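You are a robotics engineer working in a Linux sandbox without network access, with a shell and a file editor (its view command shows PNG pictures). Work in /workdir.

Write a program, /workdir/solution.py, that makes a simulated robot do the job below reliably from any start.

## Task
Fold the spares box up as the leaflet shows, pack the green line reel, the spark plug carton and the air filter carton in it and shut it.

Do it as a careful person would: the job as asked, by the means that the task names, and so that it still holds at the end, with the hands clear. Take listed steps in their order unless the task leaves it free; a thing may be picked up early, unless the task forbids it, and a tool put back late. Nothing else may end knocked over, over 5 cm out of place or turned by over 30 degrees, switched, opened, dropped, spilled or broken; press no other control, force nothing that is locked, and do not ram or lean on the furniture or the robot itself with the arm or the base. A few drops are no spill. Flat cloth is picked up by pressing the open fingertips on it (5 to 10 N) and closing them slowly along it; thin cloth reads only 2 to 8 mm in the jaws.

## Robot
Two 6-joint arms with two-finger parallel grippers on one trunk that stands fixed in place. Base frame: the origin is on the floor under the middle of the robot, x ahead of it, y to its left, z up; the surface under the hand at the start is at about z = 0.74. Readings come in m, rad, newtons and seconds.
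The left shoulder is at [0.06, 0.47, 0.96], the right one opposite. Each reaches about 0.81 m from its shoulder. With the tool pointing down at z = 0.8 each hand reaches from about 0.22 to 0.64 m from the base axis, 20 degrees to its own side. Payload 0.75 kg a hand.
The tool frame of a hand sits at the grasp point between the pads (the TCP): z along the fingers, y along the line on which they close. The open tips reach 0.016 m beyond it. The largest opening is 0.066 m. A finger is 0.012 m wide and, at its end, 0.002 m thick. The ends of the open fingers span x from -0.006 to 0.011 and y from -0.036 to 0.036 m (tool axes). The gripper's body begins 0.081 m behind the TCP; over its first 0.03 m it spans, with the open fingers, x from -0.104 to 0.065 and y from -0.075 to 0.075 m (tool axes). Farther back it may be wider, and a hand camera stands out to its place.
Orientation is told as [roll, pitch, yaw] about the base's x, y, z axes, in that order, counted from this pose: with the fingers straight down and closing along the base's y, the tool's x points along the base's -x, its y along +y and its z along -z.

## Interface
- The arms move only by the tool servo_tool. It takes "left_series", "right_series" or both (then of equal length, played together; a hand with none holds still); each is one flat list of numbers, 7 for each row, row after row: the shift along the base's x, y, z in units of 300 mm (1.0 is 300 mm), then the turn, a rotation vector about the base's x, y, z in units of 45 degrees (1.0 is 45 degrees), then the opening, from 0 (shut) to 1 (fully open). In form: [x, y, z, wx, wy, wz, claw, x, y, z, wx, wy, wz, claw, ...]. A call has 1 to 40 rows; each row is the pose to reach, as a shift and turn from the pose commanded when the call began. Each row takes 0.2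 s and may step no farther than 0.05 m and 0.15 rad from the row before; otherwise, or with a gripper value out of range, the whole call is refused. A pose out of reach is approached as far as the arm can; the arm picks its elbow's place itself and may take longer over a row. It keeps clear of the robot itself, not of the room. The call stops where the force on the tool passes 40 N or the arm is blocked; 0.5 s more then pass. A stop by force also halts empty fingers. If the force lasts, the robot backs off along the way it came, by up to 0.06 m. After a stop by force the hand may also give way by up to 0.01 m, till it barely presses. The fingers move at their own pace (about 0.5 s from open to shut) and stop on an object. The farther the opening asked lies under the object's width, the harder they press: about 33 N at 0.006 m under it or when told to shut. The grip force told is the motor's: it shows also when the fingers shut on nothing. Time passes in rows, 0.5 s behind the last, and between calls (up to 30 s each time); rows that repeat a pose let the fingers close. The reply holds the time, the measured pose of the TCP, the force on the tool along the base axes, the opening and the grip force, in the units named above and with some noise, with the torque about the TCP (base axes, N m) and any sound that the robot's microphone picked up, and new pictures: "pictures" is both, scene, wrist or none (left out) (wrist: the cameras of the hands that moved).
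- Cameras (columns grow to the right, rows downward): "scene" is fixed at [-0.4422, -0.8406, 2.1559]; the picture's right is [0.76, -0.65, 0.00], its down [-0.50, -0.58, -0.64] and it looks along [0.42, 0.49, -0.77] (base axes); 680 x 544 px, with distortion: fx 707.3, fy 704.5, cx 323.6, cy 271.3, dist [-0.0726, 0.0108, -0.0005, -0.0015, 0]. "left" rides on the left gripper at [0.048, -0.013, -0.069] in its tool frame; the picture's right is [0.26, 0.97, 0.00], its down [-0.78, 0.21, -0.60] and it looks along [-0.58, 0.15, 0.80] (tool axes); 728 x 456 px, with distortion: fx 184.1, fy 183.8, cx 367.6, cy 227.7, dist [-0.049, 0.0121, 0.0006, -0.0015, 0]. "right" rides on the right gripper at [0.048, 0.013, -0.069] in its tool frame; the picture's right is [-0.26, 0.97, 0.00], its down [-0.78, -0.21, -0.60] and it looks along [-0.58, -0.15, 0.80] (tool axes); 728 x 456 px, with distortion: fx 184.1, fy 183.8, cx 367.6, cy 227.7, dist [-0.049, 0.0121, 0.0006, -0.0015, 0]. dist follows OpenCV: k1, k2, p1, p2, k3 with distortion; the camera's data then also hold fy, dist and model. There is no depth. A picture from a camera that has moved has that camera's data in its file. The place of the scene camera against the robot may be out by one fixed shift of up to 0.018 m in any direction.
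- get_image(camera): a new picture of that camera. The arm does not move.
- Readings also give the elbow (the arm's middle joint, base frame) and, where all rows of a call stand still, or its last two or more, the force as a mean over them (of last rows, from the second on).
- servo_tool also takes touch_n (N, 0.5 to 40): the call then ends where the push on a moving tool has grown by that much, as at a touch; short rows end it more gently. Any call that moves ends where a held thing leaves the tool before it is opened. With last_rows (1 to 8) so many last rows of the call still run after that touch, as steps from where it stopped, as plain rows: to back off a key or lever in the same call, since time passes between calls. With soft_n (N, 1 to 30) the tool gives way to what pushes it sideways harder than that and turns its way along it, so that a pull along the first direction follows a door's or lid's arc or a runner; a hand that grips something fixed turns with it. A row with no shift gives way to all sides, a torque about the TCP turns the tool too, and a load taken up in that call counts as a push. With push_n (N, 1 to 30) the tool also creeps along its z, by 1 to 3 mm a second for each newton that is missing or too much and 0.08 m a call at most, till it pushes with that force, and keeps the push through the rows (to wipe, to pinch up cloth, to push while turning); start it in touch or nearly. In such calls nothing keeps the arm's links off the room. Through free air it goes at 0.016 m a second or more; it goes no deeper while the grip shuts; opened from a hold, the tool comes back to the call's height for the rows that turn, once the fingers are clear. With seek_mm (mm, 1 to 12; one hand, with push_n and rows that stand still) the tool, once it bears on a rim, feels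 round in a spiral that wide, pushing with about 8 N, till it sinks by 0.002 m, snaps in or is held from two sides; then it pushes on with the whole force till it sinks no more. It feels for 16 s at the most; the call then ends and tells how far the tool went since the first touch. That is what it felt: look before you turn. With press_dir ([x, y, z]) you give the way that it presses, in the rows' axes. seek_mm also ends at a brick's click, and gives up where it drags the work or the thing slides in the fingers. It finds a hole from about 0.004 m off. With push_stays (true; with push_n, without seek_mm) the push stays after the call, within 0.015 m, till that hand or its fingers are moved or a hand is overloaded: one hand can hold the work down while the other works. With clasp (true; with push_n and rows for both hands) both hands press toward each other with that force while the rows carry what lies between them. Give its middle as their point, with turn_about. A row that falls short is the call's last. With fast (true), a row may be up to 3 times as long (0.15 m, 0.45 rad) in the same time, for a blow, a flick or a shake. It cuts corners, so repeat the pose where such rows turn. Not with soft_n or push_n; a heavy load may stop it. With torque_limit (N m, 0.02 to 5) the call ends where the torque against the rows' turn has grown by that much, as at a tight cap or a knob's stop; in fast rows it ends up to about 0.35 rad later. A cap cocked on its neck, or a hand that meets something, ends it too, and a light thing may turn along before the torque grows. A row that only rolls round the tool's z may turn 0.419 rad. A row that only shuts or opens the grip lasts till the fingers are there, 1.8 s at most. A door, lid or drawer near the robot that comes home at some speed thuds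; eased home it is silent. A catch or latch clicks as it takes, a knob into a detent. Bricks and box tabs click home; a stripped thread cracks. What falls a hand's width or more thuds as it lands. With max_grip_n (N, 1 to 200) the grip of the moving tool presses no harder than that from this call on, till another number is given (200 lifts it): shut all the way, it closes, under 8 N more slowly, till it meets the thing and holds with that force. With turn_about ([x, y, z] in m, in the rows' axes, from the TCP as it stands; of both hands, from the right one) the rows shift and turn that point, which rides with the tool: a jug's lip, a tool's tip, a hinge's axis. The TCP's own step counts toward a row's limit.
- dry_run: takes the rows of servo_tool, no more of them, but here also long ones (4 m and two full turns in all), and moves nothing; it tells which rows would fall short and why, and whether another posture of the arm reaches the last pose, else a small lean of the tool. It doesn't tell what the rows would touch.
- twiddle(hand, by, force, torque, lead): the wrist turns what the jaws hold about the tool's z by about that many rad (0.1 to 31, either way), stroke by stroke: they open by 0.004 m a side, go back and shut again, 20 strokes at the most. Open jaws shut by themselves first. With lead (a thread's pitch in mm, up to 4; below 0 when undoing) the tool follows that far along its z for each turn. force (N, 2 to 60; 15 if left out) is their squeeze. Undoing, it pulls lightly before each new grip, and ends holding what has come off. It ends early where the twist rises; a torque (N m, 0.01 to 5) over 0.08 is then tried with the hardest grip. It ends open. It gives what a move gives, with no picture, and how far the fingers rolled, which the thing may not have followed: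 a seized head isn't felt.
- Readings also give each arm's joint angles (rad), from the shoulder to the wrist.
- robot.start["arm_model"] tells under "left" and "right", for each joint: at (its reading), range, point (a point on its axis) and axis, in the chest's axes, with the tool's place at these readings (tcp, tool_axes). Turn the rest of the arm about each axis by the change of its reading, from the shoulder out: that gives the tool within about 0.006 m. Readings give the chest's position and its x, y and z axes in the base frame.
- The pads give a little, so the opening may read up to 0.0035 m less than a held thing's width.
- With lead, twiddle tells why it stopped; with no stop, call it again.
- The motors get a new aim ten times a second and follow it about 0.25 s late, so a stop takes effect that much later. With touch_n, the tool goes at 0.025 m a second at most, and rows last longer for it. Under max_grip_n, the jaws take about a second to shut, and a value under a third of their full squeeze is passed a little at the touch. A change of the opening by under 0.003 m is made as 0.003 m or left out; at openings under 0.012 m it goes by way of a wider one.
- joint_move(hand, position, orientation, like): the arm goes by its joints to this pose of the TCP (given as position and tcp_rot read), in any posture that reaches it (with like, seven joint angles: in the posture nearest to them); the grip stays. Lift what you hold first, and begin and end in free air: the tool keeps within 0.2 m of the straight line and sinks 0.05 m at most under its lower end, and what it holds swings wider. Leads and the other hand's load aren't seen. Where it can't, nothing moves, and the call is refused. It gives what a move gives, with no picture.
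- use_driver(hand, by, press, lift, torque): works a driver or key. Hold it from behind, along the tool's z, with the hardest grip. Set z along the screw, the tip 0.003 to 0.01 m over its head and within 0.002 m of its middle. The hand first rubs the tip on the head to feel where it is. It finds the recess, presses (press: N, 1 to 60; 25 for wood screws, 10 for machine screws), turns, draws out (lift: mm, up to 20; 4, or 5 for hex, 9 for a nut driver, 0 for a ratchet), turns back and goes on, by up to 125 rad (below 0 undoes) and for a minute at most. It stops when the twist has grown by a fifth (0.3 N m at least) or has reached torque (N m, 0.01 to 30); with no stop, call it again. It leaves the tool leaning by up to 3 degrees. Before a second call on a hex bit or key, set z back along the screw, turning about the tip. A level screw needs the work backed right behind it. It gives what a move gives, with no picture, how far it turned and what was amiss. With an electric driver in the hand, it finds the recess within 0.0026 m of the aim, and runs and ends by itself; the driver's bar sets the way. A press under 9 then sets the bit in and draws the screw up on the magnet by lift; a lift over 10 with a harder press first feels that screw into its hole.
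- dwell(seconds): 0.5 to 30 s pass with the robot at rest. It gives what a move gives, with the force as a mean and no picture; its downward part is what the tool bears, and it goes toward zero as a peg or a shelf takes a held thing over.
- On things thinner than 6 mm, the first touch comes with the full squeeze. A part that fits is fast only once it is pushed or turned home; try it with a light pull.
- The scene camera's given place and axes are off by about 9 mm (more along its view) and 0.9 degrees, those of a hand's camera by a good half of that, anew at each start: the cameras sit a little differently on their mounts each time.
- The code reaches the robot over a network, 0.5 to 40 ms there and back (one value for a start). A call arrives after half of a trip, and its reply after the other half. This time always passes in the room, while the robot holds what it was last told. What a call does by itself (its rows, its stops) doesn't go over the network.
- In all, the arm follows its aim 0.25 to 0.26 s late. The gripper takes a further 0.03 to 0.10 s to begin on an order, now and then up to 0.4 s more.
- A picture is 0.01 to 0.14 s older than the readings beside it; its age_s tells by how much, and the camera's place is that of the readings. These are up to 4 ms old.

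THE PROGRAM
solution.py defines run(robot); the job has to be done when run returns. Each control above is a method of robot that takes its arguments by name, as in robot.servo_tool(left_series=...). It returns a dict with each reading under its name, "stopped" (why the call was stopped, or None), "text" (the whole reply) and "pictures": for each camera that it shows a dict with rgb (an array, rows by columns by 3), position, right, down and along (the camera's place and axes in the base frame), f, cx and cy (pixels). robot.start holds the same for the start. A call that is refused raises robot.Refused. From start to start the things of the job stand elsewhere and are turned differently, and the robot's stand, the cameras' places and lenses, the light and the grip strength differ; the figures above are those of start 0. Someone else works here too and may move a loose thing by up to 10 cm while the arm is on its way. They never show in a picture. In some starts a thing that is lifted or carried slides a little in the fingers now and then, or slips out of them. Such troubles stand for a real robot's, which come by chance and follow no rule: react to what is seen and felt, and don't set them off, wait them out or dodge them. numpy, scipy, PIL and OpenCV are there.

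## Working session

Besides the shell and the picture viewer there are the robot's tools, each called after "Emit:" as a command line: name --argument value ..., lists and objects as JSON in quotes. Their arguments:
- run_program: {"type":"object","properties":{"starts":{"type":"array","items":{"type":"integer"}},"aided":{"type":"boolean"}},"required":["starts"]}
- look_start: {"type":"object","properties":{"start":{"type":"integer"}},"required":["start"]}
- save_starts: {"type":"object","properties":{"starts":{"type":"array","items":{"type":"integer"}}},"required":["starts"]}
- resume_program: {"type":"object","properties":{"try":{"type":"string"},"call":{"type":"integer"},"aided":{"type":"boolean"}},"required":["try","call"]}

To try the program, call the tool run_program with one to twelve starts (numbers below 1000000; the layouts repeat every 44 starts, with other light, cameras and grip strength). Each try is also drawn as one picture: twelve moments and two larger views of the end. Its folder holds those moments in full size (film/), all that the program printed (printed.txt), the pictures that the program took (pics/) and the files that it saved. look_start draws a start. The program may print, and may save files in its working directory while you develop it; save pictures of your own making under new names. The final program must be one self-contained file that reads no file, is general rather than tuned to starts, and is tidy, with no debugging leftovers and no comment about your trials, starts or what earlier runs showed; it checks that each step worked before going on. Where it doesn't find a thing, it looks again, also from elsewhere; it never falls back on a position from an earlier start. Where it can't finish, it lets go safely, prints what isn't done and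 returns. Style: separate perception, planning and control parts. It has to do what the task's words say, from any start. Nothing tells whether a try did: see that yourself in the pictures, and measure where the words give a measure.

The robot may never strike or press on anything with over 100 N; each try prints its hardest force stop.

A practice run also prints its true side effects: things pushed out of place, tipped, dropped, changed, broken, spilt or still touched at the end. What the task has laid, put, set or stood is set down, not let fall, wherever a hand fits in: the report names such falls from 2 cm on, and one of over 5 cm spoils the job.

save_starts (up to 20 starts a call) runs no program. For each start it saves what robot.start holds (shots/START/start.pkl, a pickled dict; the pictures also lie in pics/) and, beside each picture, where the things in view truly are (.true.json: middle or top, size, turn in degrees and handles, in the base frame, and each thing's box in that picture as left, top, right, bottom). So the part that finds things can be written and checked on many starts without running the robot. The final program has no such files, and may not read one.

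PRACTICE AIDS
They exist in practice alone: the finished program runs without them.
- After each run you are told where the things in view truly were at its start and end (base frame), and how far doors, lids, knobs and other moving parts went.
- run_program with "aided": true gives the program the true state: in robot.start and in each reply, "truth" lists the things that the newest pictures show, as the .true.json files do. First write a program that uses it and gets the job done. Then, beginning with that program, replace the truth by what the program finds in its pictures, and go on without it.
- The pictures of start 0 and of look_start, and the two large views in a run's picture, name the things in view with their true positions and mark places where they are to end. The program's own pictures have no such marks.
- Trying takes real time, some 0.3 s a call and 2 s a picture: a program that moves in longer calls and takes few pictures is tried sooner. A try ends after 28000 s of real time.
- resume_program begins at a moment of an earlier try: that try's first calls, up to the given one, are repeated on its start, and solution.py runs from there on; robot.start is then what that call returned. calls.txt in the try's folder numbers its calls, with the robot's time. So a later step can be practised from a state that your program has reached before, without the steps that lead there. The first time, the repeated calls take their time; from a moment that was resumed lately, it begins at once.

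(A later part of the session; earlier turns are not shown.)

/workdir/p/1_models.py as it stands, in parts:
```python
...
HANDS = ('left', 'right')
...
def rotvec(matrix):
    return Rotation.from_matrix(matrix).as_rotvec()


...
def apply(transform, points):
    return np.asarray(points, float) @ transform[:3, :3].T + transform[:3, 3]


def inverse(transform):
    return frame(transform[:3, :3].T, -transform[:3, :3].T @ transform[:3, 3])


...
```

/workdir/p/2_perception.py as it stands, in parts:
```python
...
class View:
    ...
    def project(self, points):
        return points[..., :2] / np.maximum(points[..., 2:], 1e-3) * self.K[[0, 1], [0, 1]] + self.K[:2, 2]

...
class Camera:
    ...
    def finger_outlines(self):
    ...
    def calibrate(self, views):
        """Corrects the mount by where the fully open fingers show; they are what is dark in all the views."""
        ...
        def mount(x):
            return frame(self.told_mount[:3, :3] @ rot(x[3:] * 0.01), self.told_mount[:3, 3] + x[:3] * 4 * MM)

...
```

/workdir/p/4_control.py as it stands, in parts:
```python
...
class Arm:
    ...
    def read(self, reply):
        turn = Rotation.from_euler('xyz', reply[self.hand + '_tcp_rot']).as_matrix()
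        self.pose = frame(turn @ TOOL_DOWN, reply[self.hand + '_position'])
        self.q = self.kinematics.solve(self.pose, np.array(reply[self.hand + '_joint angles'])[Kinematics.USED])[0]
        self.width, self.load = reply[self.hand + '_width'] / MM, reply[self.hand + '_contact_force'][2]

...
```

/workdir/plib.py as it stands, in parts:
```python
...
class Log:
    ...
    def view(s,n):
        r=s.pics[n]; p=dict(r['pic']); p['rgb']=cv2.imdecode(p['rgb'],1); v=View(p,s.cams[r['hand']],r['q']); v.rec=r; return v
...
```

Emit:
run_program --starts '[20,2,4,14,11,36]' --aided true

```text
start 20: the program ran to its end; ended at 382 s after 237 calls; force stops 4, the hardest at 42 N; side effects: none; picture: runs/080_start20/film.png
truly, at the start (base frame, m): spares box middle [0.385, -0.232, 0.741], turned 158.0 degrees; green line reel middle [0.299, 0.049, 0.749], turned -89.0 degrees; spares box inside top [0.384, -0.234, 0.743], turned 158.0 degrees; spark plug carton middle [0.364, 0.062, 0.749], turned -61.0 degrees; air filter carton middle [0.442, 0.073, 0.748], turned -85.0 degrees; spares box right side middle [0.288, -0.194, 0.741], turned to 0.0 degrees (shut 90.0, open 0.0); spares box back wall middle [0.35, -0.32, 0.741], turned to -0.0 degrees (shut 90.0, open 0.0); spares box front wall middle [0.42, -0.144, 0.741], turned to -0.0 degrees (shut 90.0, open 0.0); spares box right back ear middle [0.254, -0.281, 0.741], turned to 0.0 degrees (shut 90.0, open 0.0); spares box right front ear middle [0.324, -0.104, 0.741], turned to -0.0 degrees (shut 90.0, open 0.0); spares box wall top middle [0.429, -0.12, 0.741], turned to -0.0 degrees (shut 90.0, open 0.0); spares box left side middle [0.482, -0.27, 0.741], turned to 0.0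 degrees (shut 90.0, open 0.0); spares box inner wall middle [0.439, -0.097, 0.741], turned to 0.0 degrees (shut 90.0, open 0.0); spares box left back ear middle [0.447, -0.357, 0.741], turned to 0.0 degrees (shut 90.0, open 0.0); spares box left front ear middle [0.517, -0.18, 0.741], turned to -0.0 degrees (shut 90.0, open 0.0); spares box lid middle [0.317, -0.402, 0.741], turned to -0.0 degrees (shut 90.0, open 0.0)
truly, at the end (base frame, m): spares box middle [0.392, -0.078, 0.742], turned 175.0 degrees; green line reel middle [0.449, 0.252, 0.749], turned -90.0 degrees; spares box inside top [0.391, -0.079, 0.743], turned 175.0 degrees; spark plug carton middle [0.3, 0.251, 0.749], turned -60.0 degrees; air filter carton middle [0.377, 0.255, 0.748], turned -84.0 degrees; spares box lid middle [0.376, -0.26, 0.742], turned to -0.0 degrees (shut 90.0, open 0.0); spares box lid flap middle [0.368, -0.344, 0.742], turned to 0.0 degrees (shut 90.0, open 0.0); spares box inner wall middle [0.404, 0.067, 0.742], turned to 0.0 degrees (shut 90.0, open 0.0); spares box left lid wing middle [0.469, -0.271, 0.742], turned to 0.1 degrees (shut 90.0, open 0.0); spares box wall top middle [0.402, 0.042, 0.742], turned to -0.0 degrees (shut 90.0, open 0.0); spares box left back ear middle [0.47, -0.178, 0.763], turned to -7.0 degrees (shut 90.0, open 0.0); spares box right lid wing middle [0.282, -0.255, 0.742], turned to 0.1 degrees (shut 90.0, open 0.0); spares box back wall middle [0.383, -0.172, 0.742], turned to 0.0 degrees (shut 90.0, open 0.0); spares box front wall middle [0.4, 0.016, 0.742], turned to 0.0 degrees (shut 90.0, open 0.0); spares box left front ear middle [0.487, 0.011, 0.763], turned to -7.0 degrees (shut 90.0, open 0.0); spares box right front ear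 middle [0.296, 0.028, 0.744], turned to 0.0 degrees (shut 90.0, open 0.0)
truly, parts that move: spares box right side turns from 90 (shut) to 0 (open) degrees: 0 at the start, 0 to 6.4 on the way, 6.4 at the end; spares box back wall turns from 90 (shut) to 0 (open) degrees: -0 at the start, -0 to 0.1 on the way, 0 at the end; spares box front wall turns from 90 (shut) to 0 (open) degrees: -0 at the start, -0 to -0 on the way, 0 at the end; spares box right back ear turns from 90 (shut) to 0 (open) degrees: 0 at the start, 0 to 0 on the way, 0 at the end; spares box right front ear turns from 90 (shut) to 0 (open) degrees: -0 at the start, -0 to -0 on the way, 0 at the end; spares box wall top turns from 90 (shut) to 0 (open) degrees: -0 at the start, -0.1 to -0 on the way, -0 at the end; spares box left side turns from 90 (shut) to 0 (open) degrees: 0 at the start, 0 to 144.4 on the way, 83.5 at the end; spares box inner wall turns from 90 (shut) to 0 (open) degrees: 0 at the start, 0 to 0.1 on the way, 0 at the end
10 finding the bo@0 7s 0.385 -0.232 -22 
74 making room fo@10 101s 0.385 -0.232 -22 
96 drag to 0.390 -0.060 0 err [  8. -15.  -3.]
127 far side@74 86s 0.391 -0.072 -5 FS=84 FFE=-7 FBE=-7
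140 STOP bend:1790>flick:1778 row 4 (right hand): the force on the tool passed its limit at 40 N (the re
140 TROUBLE  the near side 0 stopped in row 4 (right hand): the force on the tool passed  fold:1757>bend:1790>flick:1778>move:1424>call:1385
140 near side@127 23s 0.392 -0.074 -5 
176 STOP bend:1790>flick:1778 row 5 (right hand): the force on the tool passed its limit at 41 N (the re
176 TROUBLE  the near side 1 stopped in row 5 (right hand): the force on the tool passed  fold:1757>bend:1790>flick:1778>move:1424>call:1385
176 near side@148 39s 0.392 -0.076 -5 NS=6
202 STOP bend:1790>flick:1778 row 5 (right hand): the force on the tool passed its limit at 42 N (the re
202 TROUBLE  the near side 2 stopped in row 5 (right hand): the force on the tool passed  fold:1757>bend:1790>flick:1778>move:1424>call:1385
202 near side@184 26s 0.392 -0.077 -5 
229 STOP bend:1790>flick:1778 row 5 (right hand): the force on the tool passed its limit at 41 N (the re
229 TROUBLE  the near side 3 stopped in row 5 (right hand): the force on the tool passed  fold:1757>bend:1790>flick:1778>move:1424>call:1385
229 near side@210 27s 0.392 -0.078 -5 
Not done (stopped in row 5 (right hand): the force on the tool passed its limit at 41 N (the readings are from after the stop); the commanded pose is now the measured one): folding the near side, folding the far front ear, folding the near front ear, folding the front, folding the far back ear, folding the near back ear, folding the far wing, folding the near wing, folding the flap, folding the back, packing the green line reel, packing the spark plug carton, packing the air filter carton, shutting the box
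237 END t=382 pics=47

start 2: the program ran to its end; ended at 542 s after 324 calls; force stops 0; side effects: none; picture: runs/080_start2/film.png
truly, at the start (base frame, m): spares box middle [0.462, -0.161, 0.741], turned -167.0 degrees; green line reel middle [0.348, 0.187, 0.749], turned -109.0 degrees; spares box inside top [0.462, -0.163, 0.743], turned -167.0 degrees; spark plug carton middle [0.457, 0.196, 0.749], turned -71.0 degrees; air filter carton middle [0.529, 0.2, 0.748], turned -83.0 degrees; spares box inner wall middle [0.43, -0.019, 0.741], turned to 0.0 degrees (shut 90.0, open 0.0); spares box wall top middle [0.435, -0.044, 0.741], turned to -0.0 degrees (shut 90.0, open 0.0); spares box right front ear middle [0.339, -0.09, 0.741], turned to -0.0 degrees (shut 90.0, open 0.0); spares box front wall middle [0.441, -0.069, 0.741], turned to -0.0 degrees (shut 90.0, open 0.0); spares box right side middle [0.36, -0.184, 0.741], turned to 0.0 degrees (shut 90.0, open 0.0); spares box left front ear middle [0.542, -0.044, 0.741], turned to -0.0 degrees (shut 90.0, open 0.0); spares box right back ear middle [0.381, -0.275, 0.741], turned to 0.0 degrees (shut 90.0, open 0.0); spares box back wall middle [0.482, -0.253, 0.741], turned to -0.0 degrees (shut 90.0, open 0.0); spares box left side middle [0.563, -0.139, 0.741], turned to 0.0 degrees (shut 90.0, open 0.0); spares box right lid wing middle [0.41, -0.364, 0.741], turned to 0.0 degrees (shut 90.0, open 0.0)
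truly, at the end (base frame, m): spares box middle [0.364, 0.004, 0.742], turned -177.0 degrees; green line reel middle [0.318, 0.256, 0.749], turned -109.0 degrees; spares box inside top [0.364, 0.003, 0.743], turned -177.0 degrees; spark plug carton middle [0.408, 0.256, 0.749], turned -71.0 degrees; air filter carton middle [0.497, 0.258, 0.748], turned -85.0 degrees; spares box inner wall middle [0.36, 0.109, 0.773], turned to 27.0 degrees (shut 90.0, open 0.0); spares box wall top middle [0.359, 0.12, 0.751], turned to 86.3 degrees (shut 90.0, open 0.0); spares box lid flap middle [0.376, -0.263, 0.742], turned to 0.1 degrees (shut 90.0, open 0.0); spares box lid middle [0.372, -0.179, 0.742], turned to -0.0 degrees (shut 90.0, open 0.0); spares box left front ear middle [0.42, 0.077, 0.77], turned to 86.6 degrees (shut 90.0, open 0.0); spares box right front ear middle [0.305, 0.072, 0.768], turned to 86.4 degrees (shut 90.0, open 0.0); spares box front wall middle [0.36, 0.098, 0.744], turned to 7.2 degrees (shut 90.0, open 0.0); spares box right lid wing middle [0.279, -0.186, 0.742], turned to 0.1 degrees (shut 90.0, open 0.0); spares box left lid wing middle [0.466, -0.178, 0.742], turned to 0.1 degrees (shut 90.0, open 0.0); spares box right back ear middle [0.28, -0.093, 0.763], turned to -9.2 degrees (shut 90.0, open 0.0); spares box back wall middle [0.368, -0.09, 0.742], turned to 0.0 degrees (shut 90.0, open 0.0)
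truly, parts that move: spares box inner wall turns from 90 (shut) to 0 (open) degrees: 0 at the start, 0 to 53.1 on the way, 27 at the end; spares box wall top turns from 90 (shut) to 0 (open) degrees: -0 at the start, -0 to 156.1 on the way, 86.3 at the end; spares box right front ear turns from 90 (shut) to 0 (open) degrees: -0 at the start, -23.7 to 149.1 on the way, 86.4 at the end; spares box front wall turns from 90 (shut) to 0 (open) degrees: -0 at the start, -0 to 9 on the way, 7.2 at the end; spares box right side turns from 90 (shut) to 0 (open) degrees: 0 at the start, 0 to 144.6 on the way, 81.8 at the end; spares box left front ear turns from 90 (shut) to 0 (open) degrees: -0 at the start, -14.6 to 150 on the way, 86.6 at the end; spares box right back ear turns from 90 (shut) to 0 (open) degrees: 0 at the start, -23.7 to 0 on the way, -9.2 at the end; spares box back wall turns from 90 (shut) to 0 (open) degrees: -0 at the start, -0 to 0.1 on the way, 0 at the end
10 finding the bo@0 7s 0.462 -0.161 13 
72 making room fo@10 103s 0.462 -0.161 13 
91 drag to 0.390 -0.060 0 err [ 14. -19.   4.]
122 far side@72 82s 0.396 -0.072 3 FS=82
153 near side@122 60s 0.395 -0.070 3 NFE=-9 NS=84 NBE=-9
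169 drag to 0.355 -0.000 2 err [  9. -11.  -1.]
190 far front ear@153 64s 0.358 -0.003 4 FFE=87
211 near front ear@190 44s 0.360 0.003 4 NFE=86
230 off [ 7. -4. -2.] inner 21/4 top 3/22
238 TROUBLE ding the front 0 the front wall is not pinched double fold:1757>roll_front:1821
238 front@211 44s 0.365 -0.009 0 inner=12 top=140 NFE=93 front=4 FFE=95 FS=92
249 off [ 7. -4. -1.] inner 68/6 top 19/81
265 TROUBLE ding the front 1 the front wall is not pinched double fold:1757>roll_front:1821
265 front@245 28s 0.362 -0.004 2 inner=29 top=142 NFE=100 front=-0 FFE=101 FS=92
276 off [ 8. -5. -1.] inner 68/10 top 19/77
290 TROUBLE ding the front 2 the front wall is not pinched double fold:1757>roll_front:1821
290 front@272 28s 0.362 -0.001 2 inner=38 top=137 NFE=100 front=-0 FFE=101 FS=92
301 off [ 8. -4. -1.] inner 69/18 top 36/86
317 TROUBLE ding the front 3 the front wall is not pinched double fold:1757>roll_front:1821
317 front@297 29s 0.365 0.004 2 inner=53 top=124 NFE=98 front=-0 FFE=98 FS=92
Not done (the front wall is not pinched double): folding the front, folding the far back ear, folding the near back ear, folding the far wing, folding the near wing, folding the flap, folding the back, packing the green line reel, packing the spark plug carton, packing the air filter carton, shutting the box
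324 END t=542 pics=63

start 4: the program ran to its end; ended at 1190 s after 690 calls; force stops 0; side effects: none; picture: runs/080_start4/film.png
truly, at the start (base frame, m): spares box middle [0.344, -0.099, 0.741], turned -167.0 degrees; green line reel middle [0.259, 0.156, 0.749], turned -105.0 degrees; spares box inside top [0.344, -0.101, 0.743], turned -167.0 degrees; spark plug carton middle [0.339, 0.193, 0.749], turned -78.0 degrees; air filter carton middle [0.423, 0.146, 0.748], turned -80.0 degrees; spares box inner wall middle [0.312, 0.043, 0.741], turned to 0.0 degrees (shut 90.0, open 0.0); spares box wall top middle [0.318, 0.018, 0.741], turned to -0.0 degrees (shut 90.0, open 0.0); spares box front wall middle [0.324, -0.007, 0.741], turned to -0.0 degrees (shut 90.0, open 0.0); spares box left front ear middle [0.425, 0.018, 0.741], turned to -0.0 degrees (shut 90.0, open 0.0); spares box right front ear middle [0.221, -0.028, 0.741], turned to -0.0 degrees (shut 90.0, open 0.0); spares box right side middle [0.242, -0.122, 0.741], turned to 0.0 degrees (shut 90.0, open 0.0); spares box right back ear middle [0.263, -0.213, 0.741], turned to 0.0 degrees (shut 90.0, open 0.0); spares box left side middle [0.446, -0.077, 0.741], turned to 0.0 degrees (shut 90.0, open 0.0); spares box back wall middle [0.364, -0.191, 0.741], turned to -0.0 degrees (shut 90.0, open 0.0); spares box right lid wing middle [0.293, -0.301, 0.741], turned to 0.0 degrees (shut 90.0, open 0.0); spares box left back ear middle [0.466, -0.168, 0.741], turned to 0.0 degrees (shut 90.0, open 0.0)
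truly, at the end (base frame, m): spares box middle [0.361, 0.039, 0.741], turned -178.0 degrees; green line reel middle [0.332, 0.013, 0.752], turned -56.0 degrees; spares box inside top [0.361, 0.037, 0.743], turned -178.0 degrees; spark plug carton middle [0.397, 0.036, 0.752], turned 91.0 degrees; air filter carton middle [0.328, 0.063, 0.751], turned -178.0 degrees; spares box lid middle [0.364, -0.037, 0.84], turned to 57.3 degrees (shut 90.0, open 0.0); spares box wall top middle [0.359, 0.108, 0.787], turned to 86.4 degrees (shut 90.0, open 0.0); spares box lid flap middle [0.363, -0.012, 0.92], turned to -10.2 degrees (shut 90.0, open 0.0); spares box front wall middle [0.359, 0.111, 0.764], turned to 89.4 degrees (shut 90.0, open 0.0); spares box inner wall middle [0.359, 0.104, 0.765], turned to 92.6 degrees (shut 90.0, open 0.0); spares box right lid wing middle [0.289, -0.023, 0.837], turned to 97.3 degrees (shut 90.0, open 0.0); spares box back wall middle [0.364, -0.046, 0.759], turned to 52.5 degrees (shut 90.0, open 0.0); spares box right back ear middle [0.308, -0.032, 0.764], turned to 88.6 degrees (shut 90.0, open 0.0); spares box left back ear middle [0.419, -0.027, 0.763], turned to 89.5 degrees (shut 90.0, open 0.0); spares box right side middle [0.28, 0.036, 0.764], turned to 89.4 degrees (shut 90.0, open 0.0); spares box left side middle [0.442, 0.042, 0.764], turned to 91.5 degrees (shut 90.0, open 0.0)
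truly, parts that move: spares box inner wall turns from 90 (shut) to 0 (open) degrees: 0 at the start, 0 to 121.2 on the way, 92.6 at the end; spares box wall top turns from 90 (shut) to 0 (open) degrees: -0 at the start, -4.2 to 89.5 on the way, 86.4 at the end; spares box front wall turns from 90 (shut) to 0 (open) degrees: -0 at the start, -0 to 90.6 on the way, 89.4 at the end; spares box left front ear turns from 90 (shut) to 0 (open) degrees: -0 at the start, -19 to 149 on the way, 89.6 at the end; spares box right front ear turns from 90 (shut) to 0 (open) degrees: -0 at the start, -31.8 to 150.3 on the way, 89.6 at the end; spares box right side turns from 90 (shut) to 0 (open) degrees: 0 at the start, 0 to 147.6 on the way, 89.4 at the end; spares box right back ear turns from 90 (shut) to 0 (open) degrees: 0 at the start, -31.8 to 161.5 on the way, 88.6 at the end; spares box left side turns from 90 (shut) to 0 (open) degrees: 0 at the start, 0 to 143 on the way, 91.5 at the end
10 finding the bo@0 7s 0.344 -0.099 13 
73 making room fo@10 95s 0.344 -0.099 13 
90 drag to 0.330 -0.100 0 err [-6. -3.  5.]
121 far side@73 77s 0.317 -0.097 6 FFE=-4 FS=83 FBE=-4
137 drag to 0.370 -0.020 6 err [-1. -5. -0.]
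168 near side@121 79s 0.356 -0.017 7 NFE=-14 NS=85 NBE=-14
189 far front ear@168 42s 0.356 -0.013 8 FFE=86
210 near front ear@189 43s 0.355 -0.011 8 NFE=87
237 TROUBLE ding the front 0 the front wall is not pinched double fold:1757>roll_front:1821
237 front@210 42s 0.362 -0.013 7 inner=32 FFE=90 FS=89
264 TROUBLE ding the front 1 the front wall is not pinched double fold:1757>roll_front:1821
264 front@244 28s 0.362 -0.010 7 inner=18 FFE=89
301 heard click, click
315 front@271 62s 0.370 -0.010 4 inner=91 top=88 front=89 FFE=90 NFE=90 NS=89 FS=89
338 far back ear@315 45s 0.373 -0.015 5 FBE=92
360 near back ear@338 45s 0.372 -0.019 6 NBE=94
377 drag to 0.360 0.020 2 err [ 2. -5.  1.]
407 far wing@360 79s 0.359 0.021 0 FW=100
437 off [ 9. -6. -1.] NW 119/100
437 near wing@407 61s 0.356 0.020 1 NW=100
466 flap@437 49s 0.354 0.019 2 flap=59
493 back@466 61s 0.354 0.019 3 back=45 lid=31
516 green line ree@493 32s 0.354 0.019 3 
538 spark plug car@516 35s 0.354 0.019 3 
560 air filter car@538 39s 0.354 0.020 3 
589 off [11. -8. -1.] lid 39/54
589 TROUBLE utting the box 0 the back sprang back check:1765
589 shutting the b@560 58s 0.357 0.025 3 NBE=89 back=52 lid=54 flap=-2
622 TROUBLE utting the box 1 the back sprang back check:1765
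622 shutting the b@593 54s 0.360 0.024 3 
655 TROUBLE utting the box 2 the back sprang back check:1765
655 shutting the b@626 53s 0.359 0.033 3 flap=-8
686 TROUBLE utting the box 3 the back sprang back check:1765
686 shutting the b@659 53s 0.361 0.039 2 
Not done (the back sprang back): shutting the box
690 END t=1189 pics=132

start 14: the program ran to its end; ended at 1047 s after 621 calls; force stops 0; side effects: none; picture: runs/080_start14/film.png
truly, at the start (base frame, m): spares box middle [0.477, -0.182, 0.741], turned -169.0 degrees; green line reel middle [0.391, 0.086, 0.749], turned -128.0 degrees; spares box inside top [0.477, -0.183, 0.743], turned -169.0 degrees; spark plug carton middle [0.504, 0.061, 0.749], turned -73.0 degrees; air filter carton middle [0.589, 0.062, 0.748], turned -61.0 degrees; spares box right front ear middle [0.356, -0.106, 0.741], turned to -0.0 degrees (shut 90.0, open 0.0); spares box right side middle [0.374, -0.202, 0.741], turned to 0.0 degrees (shut 90.0, open 0.0); spares box right back ear middle [0.392, -0.293, 0.741], turned to 0.0 degrees (shut 90.0, open 0.0); spares box front wall middle [0.459, -0.089, 0.741], turned to -0.0 degrees (shut 90.0, open 0.0); spares box wall top middle [0.454, -0.064, 0.741], turned to -0.0 degrees (shut 90.0, open 0.0); spares box inner wall middle [0.449, -0.039, 0.741], turned to 0.0 degrees (shut 90.0, open 0.0); spares box back wall middle [0.495, -0.274, 0.741], turned to -0.0 degrees (shut 90.0, open 0.0); spares box right lid wing middle [0.42, -0.382, 0.741], turned to 0.0 degrees (shut 90.0, open 0.0); spares box left front ear middle [0.56, -0.067, 0.741], turned to -0.0 degrees (shut 90.0, open 0.0); spares box left side middle [0.579, -0.162, 0.741],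 turned to 0.0 degrees (shut 90.0, open 0.0); spares box lid middle [0.512, -0.362, 0.741], turned to -0.0 degrees (shut 90.0, open 0.0)
truly, at the end (base frame, m): spares box inside top [0.396, 0.015, 0.743], turned 180.0 degrees; spares box wall top middle [0.396, 0.086, 0.787], turned to 86.9 degrees (shut 90.0, open 0.0); spares box front wall middle [0.396, 0.089, 0.764], turned to 89.4 degrees (shut 90.0, open 0.0); spares box inner wall middle [0.396, 0.082, 0.765], turned to 92.2 degrees (shut 90.0, open 0.0); spares box lid flap middle [0.396, 0.077, 0.762], turned to 84.2 degrees (shut 90.0, open 0.0); spares box back wall middle [0.396, -0.056, 0.764], turned to 87.4 degrees (shut 90.0, open 0.0); spares box lid middle [0.396, 0.01, 0.783], turned to 95.4 degrees (shut 90.0, open 0.0); spares box right side middle [0.314, 0.017, 0.764], turned to 90.2 degrees (shut 90.0, open 0.0); spares box right lid wing middle [0.322, 0.012, 0.766], turned to 100.3 degrees (shut 90.0, open 0.0); spares box left side middle [0.477, 0.017, 0.764], turned to 91.6 degrees (shut 90.0, open 0.0); spares box leaflet middle [0.738, -0.281, 0.873], turned -89.0 degrees
truly, parts that move: spares box right front ear turns from 90 (shut) to 0 (open) degrees: -0 at the start, -22 to 150.1 on the way, 90.2 at the end; spares box right side turns from 90 (shut) to 0 (open) degrees: 0 at the start, 0 to 144 on the way, 90.2 at the end; spares box right back ear turns from 90 (shut) to 0 (open) degrees: 0 at the start, -21.9 to 161.1 on the way, 89.4 at the end; spares box front wall turns from 90 (shut) to 0 (open) degrees: -0 at the start, -0 to 90.7 on the way, 89.4 at the end; spares box wall top turns from 90 (shut) to 0 (open) degrees: -0 at the start, -2.4 to 89.1 on the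 way, 86.9 at the end; spares box inner wall turns from 90 (shut) to 0 (open) degrees: 0 at the start, -0.1 to 121.1 on the way, 92.2 at the end; spares box back wall turns from 90 (shut) to 0 (open) degrees: -0 at the start, -0.6 to 90.7 on the way, 87.4 at the end; spares box right lid wing turns from 90 (shut) to 0 (open) degrees: 0 at the start, 0 to 172 on the way, 100.3 at the end
10 finding the bo@0 8s 0.477 -0.182 11 
74 making room fo@10 101s 0.477 -0.182 11 
93 drag to 0.420 -0.070 -4 err [  7. -12.   3.]
124 far side@74 82s 0.424 -0.082 -2 FS=82
141 drag to 0.425 0.040 8 err [  6. -10.  -1.]
172 near side@124 80s 0.427 0.028 7 NFE=-7 NS=83 NBE=-7
187 drag to 0.415 0.030 12 err [ 5.  4. -1.]
209 far front ear@172 60s 0.417 0.034 11 FFE=87
230 near front ear@209 44s 0.422 0.040 11 NFE=87
257 TROUBLE ding the front 0 the front wall is not pinched double fold:1757>roll_front:1821
257 front@230 43s 0.423 0.040 11 inner=24 FFE=89
294 heard click, click
307 front@264 59s 0.429 0.040 9 inner=92 NFE=90 NS=89 top=87 front=89 FFE=90 FS=89
325 drag to 0.400 -0.080 8 err [ 4. 12.  1.]
347 far back ear@307 68s 0.403 -0.068 9 FBE=93
369 near back ear@347 47s 0.402 -0.071 10 NBE=94
388 drag to 0.425 0.070 -2 err [ -5. -15.   4.]
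418 far wing@369 82s 0.423 0.061 -2 FW=97
447 near wing@418 59s 0.422 0.061 -2 NW=101
477 flap@447 50s 0.420 0.062 -1 flap=65
495 drag to 0.390 0.010 0 err [ 9.  9. -0.]
522 back@477 80s 0.399 0.016 0 back=47 lid=32
545 green line ree@522 33s 0.399 0.016 0 
566 spark plug car@545 33s 0.399 0.016 0 
592 air filter car@566 43s 0.398 0.017 0 
621 shutting the b@592 55s 0.396 0.017 0 NBE=89 back=87 lid=95 FBE=90 flap=84
621 END t=1047 pics=124

start 11: the program ran to its end; ended at 1145 s after 668 calls; force stops 0; side effects: none; picture: runs/080_start11/film.png
truly, at the start (base frame, m): spares box middle [0.333, -0.069, 0.741], turned 170.0 degrees; green line reel middle [0.23, 0.14, 0.749], turned -102.0 degrees; spares box inside top [0.332, -0.071, 0.743], turned 170.0 degrees; spark plug carton middle [0.345, 0.21, 0.749], turned -102.0 degrees; air filter carton middle [0.443, 0.18, 0.748], turned -87.0 degrees; spares box right side middle [0.23, -0.051, 0.741], turned to 0.0 degrees (shut 90.0, open 0.0); spares box back wall middle [0.316, -0.162, 0.741], turned to -0.0 degrees (shut 90.0, open 0.0); spares box right back ear middle [0.214, -0.143, 0.741], turned to 0.0 degrees (shut 90.0, open 0.0); spares box front wall middle [0.35, 0.023, 0.741], turned to -0.0 degrees (shut 90.0, open 0.0); spares box right front ear middle [0.248, 0.045, 0.741], turned to -0.0 degrees (shut 90.0, open 0.0); spares box wall top middle [0.354, 0.049, 0.741], turned to -0.0 degrees (shut 90.0, open 0.0); spares box left side middle [0.435, -0.088, 0.741], turned to 0.0 degrees (shut 90.0, open 0.0); spares box lid middle [0.3, -0.25, 0.741], turned to -0.0 degrees (shut 90.0, open 0.0); spares box left back ear middle [0.418, -0.18, 0.741], turned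 to 0.0 degrees (shut 90.0, open 0.0); spares box right lid wing middle [0.207, -0.235, 0.741], turned to 0.0 degrees (shut 90.0, open 0.0); spares box inner wall middle [0.359, 0.074, 0.741], turned to 0.0 degrees (shut 90.0, open 0.0)
truly, at the end (base frame, m): spares box middle [0.335, 0.029, 0.741], turned -169.0 degrees; spares box inside top [0.335, 0.027, 0.743], turned -169.0 degrees; spares box wall top middle [0.321, 0.096, 0.787], turned to 79.8 degrees (shut 90.0, open 0.0); spares box front wall middle [0.32, 0.099, 0.764], turned to 89.5 degrees (shut 90.0, open 0.0); spares box inner wall middle [0.322, 0.092, 0.766], turned to 99.1 degrees (shut 90.0, open 0.0); spares box lid flap middle [0.323, 0.088, 0.762], turned to 84.2 degrees (shut 90.0, open 0.0); spares box right front ear middle [0.269, 0.085, 0.764], turned to 89.6 degrees (shut 90.0, open 0.0); spares box back wall middle [0.349, -0.043, 0.764], turned to 87.4 degrees (shut 90.0, open 0.0); spares box lid middle [0.336, 0.022, 0.783], turned to 95.4 degrees (shut 90.0, open 0.0); spares box left side middle [0.414, 0.045, 0.764], turned to 91.6 degrees (shut 90.0, open 0.0); spares box right lid wing middle [0.263, 0.009, 0.766], turned to 100.8 degrees (shut 90.0, open 0.0); spares box right side middle [0.255, 0.012, 0.764], turned to 90.2 degrees (shut 90.0, open 0.0); spares box leaflet middle [0.598, -0.159, 0.873], turned -100.0 degrees; orange t-shirt middle [0.484, -0.572, 0.777], its own corners (two of the hem, then the upper outer ends) [[0.413, -0.571, 0.741], [0.483, -0.558, 0.742], [0.536, -0.661, 0.741], [0.435, -0.497, 0.742]], the middle of its top edge [0.573, -0.583, 0.745], 18% lying open
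truly, parts that move: spares box right side turns from 90 (shut) to 0 (open) degrees: 0 at the start, 0 to 145.5 on the way, 90.2 at the end; spares box back wall turns from 90 (shut) to 0 (open) degrees: -0 at the start, -0.6 to 90.7 on the way, 87.4 at the end; spares box right back ear turns from 90 (shut) to 0 (open) degrees: 0 at the start, -26.1 to 161.5 on the way, 89.4 at the end; spares box front wall turns from 90 (shut) to 0 (open) degrees: -0 at the start, -0 to 90.6 on the way, 89.5 at the end; spares box right front ear turns from 90 (shut) to 0 (open) degrees: -0 at the start, -26.1 to 150.4 on the way, 89.6 at the end; spares box wall top turns from 90 (shut) to 0 (open) degrees: -0 at the start, -0.3 to 81.7 on the way, 79.8 at the end; spares box left side turns from 90 (shut) to 0 (open) degrees: 0 at the start, 0 to 142.9 on the way, 91.6 at the end; spares box lid turns from 90 (shut) to 0 (open) degrees: -0 at the start, -0.2 to 95.4 on the way, 95.4 at the end
10 finding the bo@0 7s 0.333 -0.069 -10 
69 making room fo@10 87s 0.333 -0.069 -10 
99 far side@69 57s 0.331 -0.068 -11 FFE=-4 FS=83 FBE=-4
116 drag to 0.385 0.040 -4 err [ -2. -11.  -1.]
147 near side@99 80s 0.387 0.026 -5 NFE=-11 NS=84 NBE=-11
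169 far front ear@147 46s 0.389 0.030 -5 FFE=85
191 near front ear@169 44s 0.388 0.035 -5 NFE=87
205 TROUBLE ding the front 0 the hands would meet ld:1757>roll_front:1813>flick:1783>move:1418>keep_apart:1444
205 front@191 21s 0.390 0.038 -5 
230 TROUBLE ding the front 1 the hands would meet ld:1757>roll_front:1813>flick:1783>move:1418>keep_apart:1444
230 front@212 22s 0.392 0.041 -6 
256 TROUBLE ding the front 2 the hands would meet ld:1757>roll_front:1813>flick:1783>move:1418>keep_apart:1444
256 front@237 23s 0.395 0.045 -7 
283 drag to 0.345 0.020 -2 err [11.  6. -2.]
323 heard click, click
333 front@263 97s 0.361 0.027 -4 inner=99 top=80 NFE=90 front=89 NS=89 FFE=90 FS=89
354 far back ear@333 43s 0.361 0.025 -4 FS=92 FBE=93
376 near back ear@354 45s 0.361 0.022 -2 NBE=94
406 far wing@376 59s 0.367 0.019 -5 FW=101
423 drag to 0.345 0.030 10 err [ 3. -4. -8.]
440 drag to 0.345 0.030 10 err [ 0. -1. -6.]
482 TROUBLE  the near wing 0 an edge will not lift fold:1757>bend:1790>flick:1776
482 near wing@406 104s 0.333 0.030 10 
521 off [-3.  0. -0.] NW 120/101
521 near wing@489 63s 0.333 0.029 10 NW=101
548 flap@521 49s 0.332 0.028 11 flap=65
575 off [-3.  0. -0.] lid 49/28
575 back@548 62s 0.333 0.026 11 back=46 lid=28
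597 green line ree@575 35s 0.333 0.026 11 
619 spark plug car@597 32s 0.333 0.026 11 
641 air filter car@619 44s 0.336 0.026 11 
668 shutting the b@641 65s 0.335 0.029 11 back=87 NBE=89 lid=95 FBE=90 flap=84
668 END t=1145 pics=131

start 36: the program ran to its end; ended at 425 s after 273 calls; force stops 4, the hardest at 46 N; side effects: none; picture: runs/080_start36/film.png
truly, at the start (base frame, m): spares box middle [0.448, -0.127, 0.741], turned 159.0 degrees; green line reel middle [0.318, 0.106, 0.749], turned -108.0 degrees; spares box inside top [0.447, -0.128, 0.743], turned 159.0 degrees; spark plug carton middle [0.452, 0.118, 0.749], turned -93.0 degrees; air filter carton middle [0.513, 0.087, 0.748], turned -68.0 degrees; spares box right back ear middle [0.317, -0.177, 0.741], turned to 0.0 degrees (shut 90.0, open 0.0); spares box right side middle [0.35, -0.089, 0.741], turned to 0.0 degrees (shut 90.0, open 0.0); spares box back wall middle [0.414, -0.215, 0.741], turned to -0.0 degrees (shut 90.0, open 0.0); spares box right lid wing middle [0.293, -0.266, 0.741], turned to 0.0 degrees (shut 90.0, open 0.0); spares box right front ear middle [0.385, 0.001, 0.741], turned to -0.0 degrees (shut 90.0, open 0.0); spares box lid middle [0.382, -0.298, 0.741], turned to -0.0 degrees (shut 90.0, open 0.0); spares box front wall middle [0.482, -0.039, 0.741], turned to -0.0 degrees (shut 90.0, open 0.0); spares box wall top middle [0.491, -0.015, 0.741], turned to -0.0 degrees (shut 90.0, open 0.0); spares box left back ear middle [0.511, -0.251, 0.741], turned to 0.0 degrees (shut 90.0, open 0.0); spares box left side middle [0.545, -0.164, 0.741], turned to 0.0 degrees (shut 90.0, open 0.0); spares box inner wall middle [0.5, 0.009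, 0.741], turned to 0.0 degrees (shut 90.0, open 0.0)
truly, at the end (base frame, m): spares box middle [0.383, -0.028, 0.742], turned -179.0 degrees; green line reel middle [0.29, 0.253, 0.749], turned -107.0 degrees; spares box inside top [0.383, -0.03, 0.743], turned -179.0 degrees; spark plug carton middle [0.381, 0.25, 0.749], turned -93.0 degrees; air filter carton middle [0.472, 0.247, 0.748], turned -68.0 degrees; spares box lid middle [0.385, -0.211, 0.741], turned to -0.0 degrees (shut 90.0, open 0.0); spares box lid flap middle [0.386, -0.296, 0.742], turned to 0.0 degrees (shut 90.0, open 0.0); spares box inner wall middle [0.381, 0.118, 0.742], turned to 0.0 degrees (shut 90.0, open 0.0); spares box wall top middle [0.381, 0.092, 0.742], turned to -0.0 degrees (shut 90.0, open 0.0); spares box right lid wing middle [0.291, -0.215, 0.742], turned to 0.2 degrees (shut 90.0, open 0.0); spares box left front ear middle [0.468, 0.07, 0.764], turned to -3.5 degrees (shut 90.0, open 0.0); spares box front wall middle [0.381, 0.066, 0.742], turned to 0.0 degrees (shut 90.0, open 0.0); spares box left lid wing middle [0.479, -0.213, 0.742], turned to 0.1 degrees (shut 90.0, open 0.0); spares box back wall middle [0.384, -0.122, 0.742], turned to -0.0 degrees (shut 90.0, open 0.0); spares box left back ear middle [0.47, -0.12, 0.763], turned to -3.4 degrees (shut 90.0, open 0.0); spares box right front ear middle [0.277, 0.068, 0.742], turned to 0.0 degrees (shut 90.0, open 0.0)
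truly, parts that move: spares box right back ear turns from 90 (shut) to 0 (open) degrees: 0 at the start, 0 to 0.1 on the way, 0.1 at the end; spares box right side turns from 90 (shut) to 0 (open) degrees: 0 at the start, 0 to 0.7 on the way, 0.6 at the end; spares box back wall turns from 90 (shut) to 0 (open) degrees: -0 at the start, -0 to -0 on the way, -0 at the end; spares box right lid wing turns from 90 (shut) to 0 (open) degrees: 0 at the start, 0 to 0.2 on the way, 0.2 at the end; spares box right front ear turns from 90 (shut) to 0 (open) degrees: -0 at the start, -0 to -0 on the way, 0 at the end; spares box lid turns from 90 (shut) to 0 (open) degrees: -0 at the start, -0.1 to -0 on the way, -0 at the end; spares box front wall turns from 90 (shut) to 0 (open) degrees: -0 at the start, -0 to 0.1 on the way, 0 at the end; spares box wall top turns from 90 (shut) to 0 (open) degrees: -0 at the start, -0 to -0 on the way, -0 at the end
10 finding the bo@0 7s 0.448 -0.127 -21 
78 making room fo@10 107s 0.448 -0.127 -21 
96 drag to 0.390 -0.060 0 err [19. -3. -5.]
111 TROUBLE g the far side 0 the hands would meet fold:1757>bend:1790>flick:1783>move:1418>keep_apart:1444
111 far side@78 45s 0.408 -0.067 -6 
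154 far side@118 60s 0.401 -0.061 -10 FBE=-4 FS=82 FFE=-4
168 STOP bend:1790>flick:1778 row 4 (right hand): the force on the tool passed its limit at 40 N (the re
168 TROUBLE  the near side 0 stopped in row 4 (right hand): the force on the tool passed  fold:1757>bend:1790>flick:1778>move:1424>call:1385
168 near side@154 24s 0.401 -0.061 -10 
195 STOP bend:1790>flick:1778 row 4 (right hand): the force on the tool passed its limit at 40 N (the re
195 TROUBLE  the near side 1 stopped in row 4 (right hand): the force on the tool passed  fold:1757>bend:1790>flick:1778>move:1424>call:1385
195 near side@176 26s 0.401 -0.063 -11 
224 drag to 0.370 -0.020 6 err [12. -3. -5.]
238 STOP bend:1790>flick:1778 row 4 (right hand): the force on the tool passed its limit at 40 N (the re
238 TROUBLE  the near side 2 stopped in row 4 (right hand): the force on the tool passed  fold:1757>bend:1790>flick:1778>move:1424>call:1385
238 near side@203 45s 0.382 -0.026 1 
265 STOP bend:1790>flick:1778 row 4 (right hand): the force on the tool passed its limit at 46 N (the re
265 TROUBLE  the near side 3 stopped in row 4 (right hand): the force on the tool passed  fold:1757>bend:1790>flick:1778>move:1424>call:1385
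265 near side@246 24s 0.383 -0.028 1 
Not done (stopped in row 4 (right hand): the force on the tool passed its limit at 46 N (the readings are from after the stop); the commanded pose is now the measured one): folding the near side, folding the far front ear, folding the near front ear, folding the front, folding the far back ear, folding the near back ear, folding the far wing, folding the near wing, folding the flap, folding the back, packing the green line reel, packing the spark plug carton, packing the air filter carton, shutting the box
273 END t=424 pics=56
```

```bash
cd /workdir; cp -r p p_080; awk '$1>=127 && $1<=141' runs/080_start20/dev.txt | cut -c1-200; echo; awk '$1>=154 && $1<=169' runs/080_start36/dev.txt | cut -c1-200
```

```text
 127  195.8 look lr (0.391, -0.072, -5.0, 0) err [3.7 1.2 0.1] FFE -7/-7 FBE -6/-7
 127  195.8 far side@74 86s 0.391 -0.072 -5 FS=84 FFE=-7 FBE=-7
 127  195.8 == folding the near side 0
 128  202.4 servo arrive:1525 l n22 w44.8 F[-5.  6.  2.] tip[ 23. -31.  79.]  
 129  202.4 look l (0.391, -0.072, -5.0, 0) err [3.4 1.2 0.4] 
 130  204.0 servo press:1484>land:1475 l n3 w44.8 F[-4.  5.  2.] tip[ 26. -34.  14.]  
 131  205.0 servo press:1484>land:1477 l n2 w44.8 F[-2.  2.  1.] tip[ 27. -35.  11.]  
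 132  205.7 servo press:1484>land:1477 l n1 w44.8 F[-4.  4.  2.] tip[ 27. -35.   6.]  
 133  206.4 servo press:1484>land:1477 l n1 w45.2 F[-2.  1.  3.] tip[ 27. -36.   6.]  
 134  208.0 servo press:1487 l n5 w44.8 F[-0.  2. 15.] tip[ 28. -36.   5.]  
 135  209.5 servo press:1487 l n5 w44.8 F[ 6. -4. 23.] tip[ 28. -36.   6.]  
 136  215.9 servo bend:1790>flick:1770>arrive:1525 r n28 w63.6 F[ 0. -2.  1.] tip[-93. -43.  72.]  
 137  215.9 look r (0.392, -0.073, -5.0, 0) err [-0.2  7.6  0.6] 
 138  217.1 servo bend:1790>flick:1777>settle:1449 r n2 w63.6 F[0. 1. 2.] tip[-99. -46.  14.]  
 139  217.8 servo bend:1790>flick:1777>settle:1455 r n1 w63.6 F[-1. -3.  3.] tip[-100.  -45.   13.]  
 140  219.4 servo bend:1790>flick:1778 r n4 w64.0 F[-1. -2.  7.] tip[-99. -45.  13.]  
 140  219.4 STOP bend:1790>flick:1778 row 4 (right hand): the force on the tool passed its limit at 40 N (the re
 140  219.4 TROUBLE  the near side 0 stopped in row 4 (right hand): the force on the tool passed  fold:1757>bend:1790>flick:1778>move:1424>call:1385
 140  219.4 near side@127 23s 0.392 -0.074 -5 
 141  221.0 servo withdraw:1581>lift:1506 r n5 w63.6 F[-0. -2. -2.] tip[-100.  -50.   79.]  

 154  237.0 look lr (0.401, -0.061, -10.0, 0) err [ 1.1  5.4 -0. ] FFE -3/-4 FBE -3/-4
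 154  237.0 far side@118 60s 0.401 -0.061 -10 FBE=-4 FS=82 FFE=-4
 154  237.0 == folding the near side 0
 155  243.8 servo arrive:1525 l n20 w43.0 F[-6.  7.  2.] tip[ 25. -32.  82.]  
 156  243.8 look l (0.401, -0.061, -10.0, 0) err [0.4 4.8 0.3] 
 157  245.4 servo press:1484>land:1475 l n3 w43.0 F[-4.  6.  2.] tip[ 27. -33.  15.]  
 158  246.3 servo press:1484>land:1477 l n2 w43.0 F[ 1. -1.  2.] tip[ 27. -35.  12.]  
 159  247.1 servo press:1484>land:1477 l n1 w43.0 F[-5.  7.  4.] tip[ 26. -34.   6.]  
 160  247.8 servo press:1484>land:1477 l n1 w43.0 F[-6.  7.  5.] tip[ 27. -34.   6.]  
 161  249.3 servo press:1487 l n5 w42.8 F[ 5. -6. 14.] tip[ 25. -34.   5.]  
 162  250.8 servo press:1487 l n5 w42.5 F[ 8. -9. 21.] tip[ 26. -34.   5.]  
 163  257.4 servo bend:1790>flick:1770>arrive:1525 r n30 w66.0 F[-2. -3.  0.] tip[-94. -44.  73.]  
 164  257.4 look r (0.401, -0.061, -10.0, 0) err [-4.1 10.1  0.4] 
 165  258.5 servo bend:1790>flick:1777>settle:1449 r n2 w66.0 F[-1. -3.  8.] tip[-100.  -45.   14.]  
 166  259.2 servo bend:1790>flick:1777>settle:1455 r n1 w66.0 F[-5. -7.  8.] tip[-100.  -45.   14.]  
 167  259.9 servo bend:1790>flick:1777>settle:1455 r n1 w66.0 F[-5. -8. 14.] tip[-100.  -45.   14.]  
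 168  261.4 servo bend:1790>flick:1778 r n4 w66.0 F[-1. -1.  4.] tip[-100.  -45.   14.]  
 168  261.4 STOP bend:1790>flick:1778 row 4 (right hand): the force on the tool passed its limit at 40 N (the re
 168  261.4 TROUBLE  the near side 0 stopped in row 4 (right hand): the force on the tool passed  fold:1757>bend:1790>flick:1778>move:1424>call:1385
 168  261.4 near side@154 24s 0.401 -0.061 -10 
 169  262.9 servo withdraw:1581>lift:1506 r n5 w66.0 F[-1.  0. -3.] tip[-102.  -51.   81.]  
```

```bash
cd /workdir && for s in 20 2 4 14 11 36; do echo == $s; grep -a "flick:1778\|flick:1777" runs/080_start$s/dev.txt | grep -a "flick:1778" | grep -av "STOP\|TROUBLE" | sed -E 's/^ *([0-9]+) +[0-9.]+ servo [^ ]* /\1 /' | cut -c1-70 | head -9; done
```

```text
== 20
110 r n4 w64.8 F[-6. -6. 13.] tip[101. -44.  12.]  
140 r n4 w64.0 F[-1. -2.  7.] tip[-99. -45.  13.]  
167 r n4 w64.4 F[-11. -18.  31.] tip[-99. -44.  12.]  
176 r n5 w64.0 F[-1. -1.  6.] tip[-99. -46.  12.]  
202 r n5 w64.0 F[-1. -1.  5.] tip[-99. -46.  12.]  
229 r n5 w64.0 F[-1. -2.  6.] tip[-99. -44.  12.]  
== 2
105 r n4 w65.2 F[-2. -4.  8.] tip[101. -46.   7.]  
136 r n4 w64.4 F[ -9. -14.  26.] tip[-102.  -48.    4.]  
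225 l n4 w65.9 F[-9. 12. 17.] tip[  2. 139.   7.]  
== 4
104 r n4 w65.4 F[ 1. -2.  8.] tip[101. -45.   7.]  
151 r n4 w66.0 F[ -8. -12.  16.] tip[-99. -46.   6.]  
224 l n4 w66.0 F[-6.  8. 13.] tip[  1. 137.   7.]  
391 r n4 w65.2 F[-1. -2.  8.] tip[  88. -179.    7.]  
421 r n4 w66.0 F[ -7. -12.  24.] tip[ -87. -179.    5.]  
450 r n4 w66.0 F[-7. -7. 15.] tip[   0. -259.    6.]  
== 14
107 r n4 w65.6 F[-1. -1.  3.] tip[ 99. -43.   7.]  
155 r n4 w66.0 F[-5. -6. 10.] tip[-99. -44.   5.]  
244 l n4 w66.0 F[-7.  6.  8.] tip[ -1. 137.   5.]  
402 r n4 w65.3 F[-5. -4.  5.] tip[  85. -181.    7.]  
432 r n4 w66.0 F[-7. -8. 15.] tip[ -87. -179.    6.]  
461 r n4 w66.0 F[-10.  -8.  11.] tip[  -0. -259.    6.]  
== 11
83 r n4 w65.5 F[-0. -2. 11.] tip[101. -44.   7.]  
130 r n4 w65.9 F[ -8. -15.  17.] tip[-100.  -45.    6.]  
204 l n4 w65.9 F[-8.  8. 12.] tip[  0. 137.   7.]  
229 l n4 w65.9 F[-9.  8. 15.] tip[  0. 137.   8.]  
255 l n4 w65.9 F[-6.  5. 11.] tip[  2. 137.   7.]  
297 l n4 w65.9 F[-6.  6. 10.] tip[  1. 137.   7.]  
390 r n4 w65.1 F[-2. -2.  8.] tip[  88. -178.    6.]  
453 r n4 w65.9 F[ -8. -13.  24.] tip[ -87. -181.    5.]  
461 r n4 w65.9 F[ -7. -10.  21.] tip[ -87. -179.    6.]  
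== 36
110 r n4 w64.8 F[-4. -5. 15.] tip[103. -44.  15.]  
137 r n5 w64.8 F[-10.  -9.  16.] tip[101. -45.  14.]  
168 r n4 w66.0 F[-1. -1.  4.] tip[-100.  -45.   14.]  
195 r n4 w66.0 F[-2. -1.  4.] tip[-98. -44.  14.]  
238 r n4 w66.0 F[-0. -2.  7.] tip[-99. -43.  14.]  
265 r n4 w66.0 F[-1. -2.  4.] tip[-100.  -45.   14.]  
```

```bash
cd /workdir && cat > t34.py <<'EOF'
exec(open('plib.py').read())
ims=[]
for s in (20,36,2,4,14,11):
    L=Log('080_start%d'%s if s!=2 else '080_start2/'[:-1]) if s!=2 else None
    if s==2:
        import os; os.system('ln -sfn /workdir/runs/080_start2 /workdir/runs/080_s2x'); L=Log('080_s2x')
    for h in HANDS:
        c=L.cams[h]; V=[L.view(n) for n in sorted(L.pics) if L.pics[n]['hand']==h][:2]
        share=c.calibrate(V); d=inverse(c.told_mount)@c.mount
        print(s,h,'share %.2f'%share,'dpos',(c.mount[:3,3]-c.told_mount[:3,3])*1000,'drot',np.degrees(rotvec(d[:3,:3])),'w',V[0].rec['arms'][h][1],V[1].rec['arms'][h][1])
        if h=='right' and s in(20,36,4):
            v=V[0]; P=v.project(apply(inverse(c.mount),c.finger_outlines()[0])); k=4
            im=cv2.resize(np.clip(v.colour[...,::-1]*1.3,0,255).astype(np.uint8),None,fx=k,fy=k,interpolation=cv2.INTER_CUBIC)
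            for p in P: cv2.circle(im,tuple(np.round((p+.5)*k).astype(int)),2,(255,0,255),-1)
            a,b=P.min(0).astype(int)-12,P.max(0).astype(int)+12
            ims.append(cv2.resize(im[a[1]*k:b[1]*k,a[0]*k:b[0]*k][::-1,::-1],(900,330)))
cv2.imwrite('v/a.png',np.vstack(ims))
EOF
python3 t34.py
```

```text
20 left share 1.00 dpos [ 2.2 -2.6 -8.3] drot [ 0.2 -0.1  0.1] w 66.0 66.0
20 right share 0.73 dpos [ 3.8  1.4 -2.2] drot [-0.2  0.2 -1.5] w 66.0 66.0
36 left share 1.00 dpos [ 4.8 -6.9  2.9] drot [ 0.4 -0.2 -0.2] w 66.0 66.0
36 right share 0.63 dpos [-0.  -0.6  2.2] drot [-0.   0.  -0.7] w 66.0 66.0
2 left share 0.98 dpos [2.2 0.7 4.7] drot [ 0.2 -0.  -0.3] w 65.9 65.9
2 right share 1.00 dpos [ 2.7 -2.7 -5.5] drot [ 0.  -0.4 -0. ] w 65.9 65.9
4 left share 0.98 dpos [-2.   4.  -1.7] drot [-0.2  0.1  0.2] w 66.0 66.0
4 right share 1.00 dpos [-3.6 -0.7 -1.3] drot [-0.3 -0.1 -0.4] w 66.0 66.0
14 left share 0.98 dpos [-2.4  5.6  2.7] drot [-0.2  0.4  0.3] w 66.0 66.0
14 right share 0.96 dpos [-2.2 -0.   1.4] drot [-0.1 -0.2  0. ] w 66.0 66.0
11 left share 0.98 dpos [-0.   4.   1.8] drot [0.  0.1 0.2] w 65.9 65.9
11 right share 1.00 dpos [-1.4  0.  -2.5] drot [ 0.2 -0.2  0.7] w 65.9 65.9
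```

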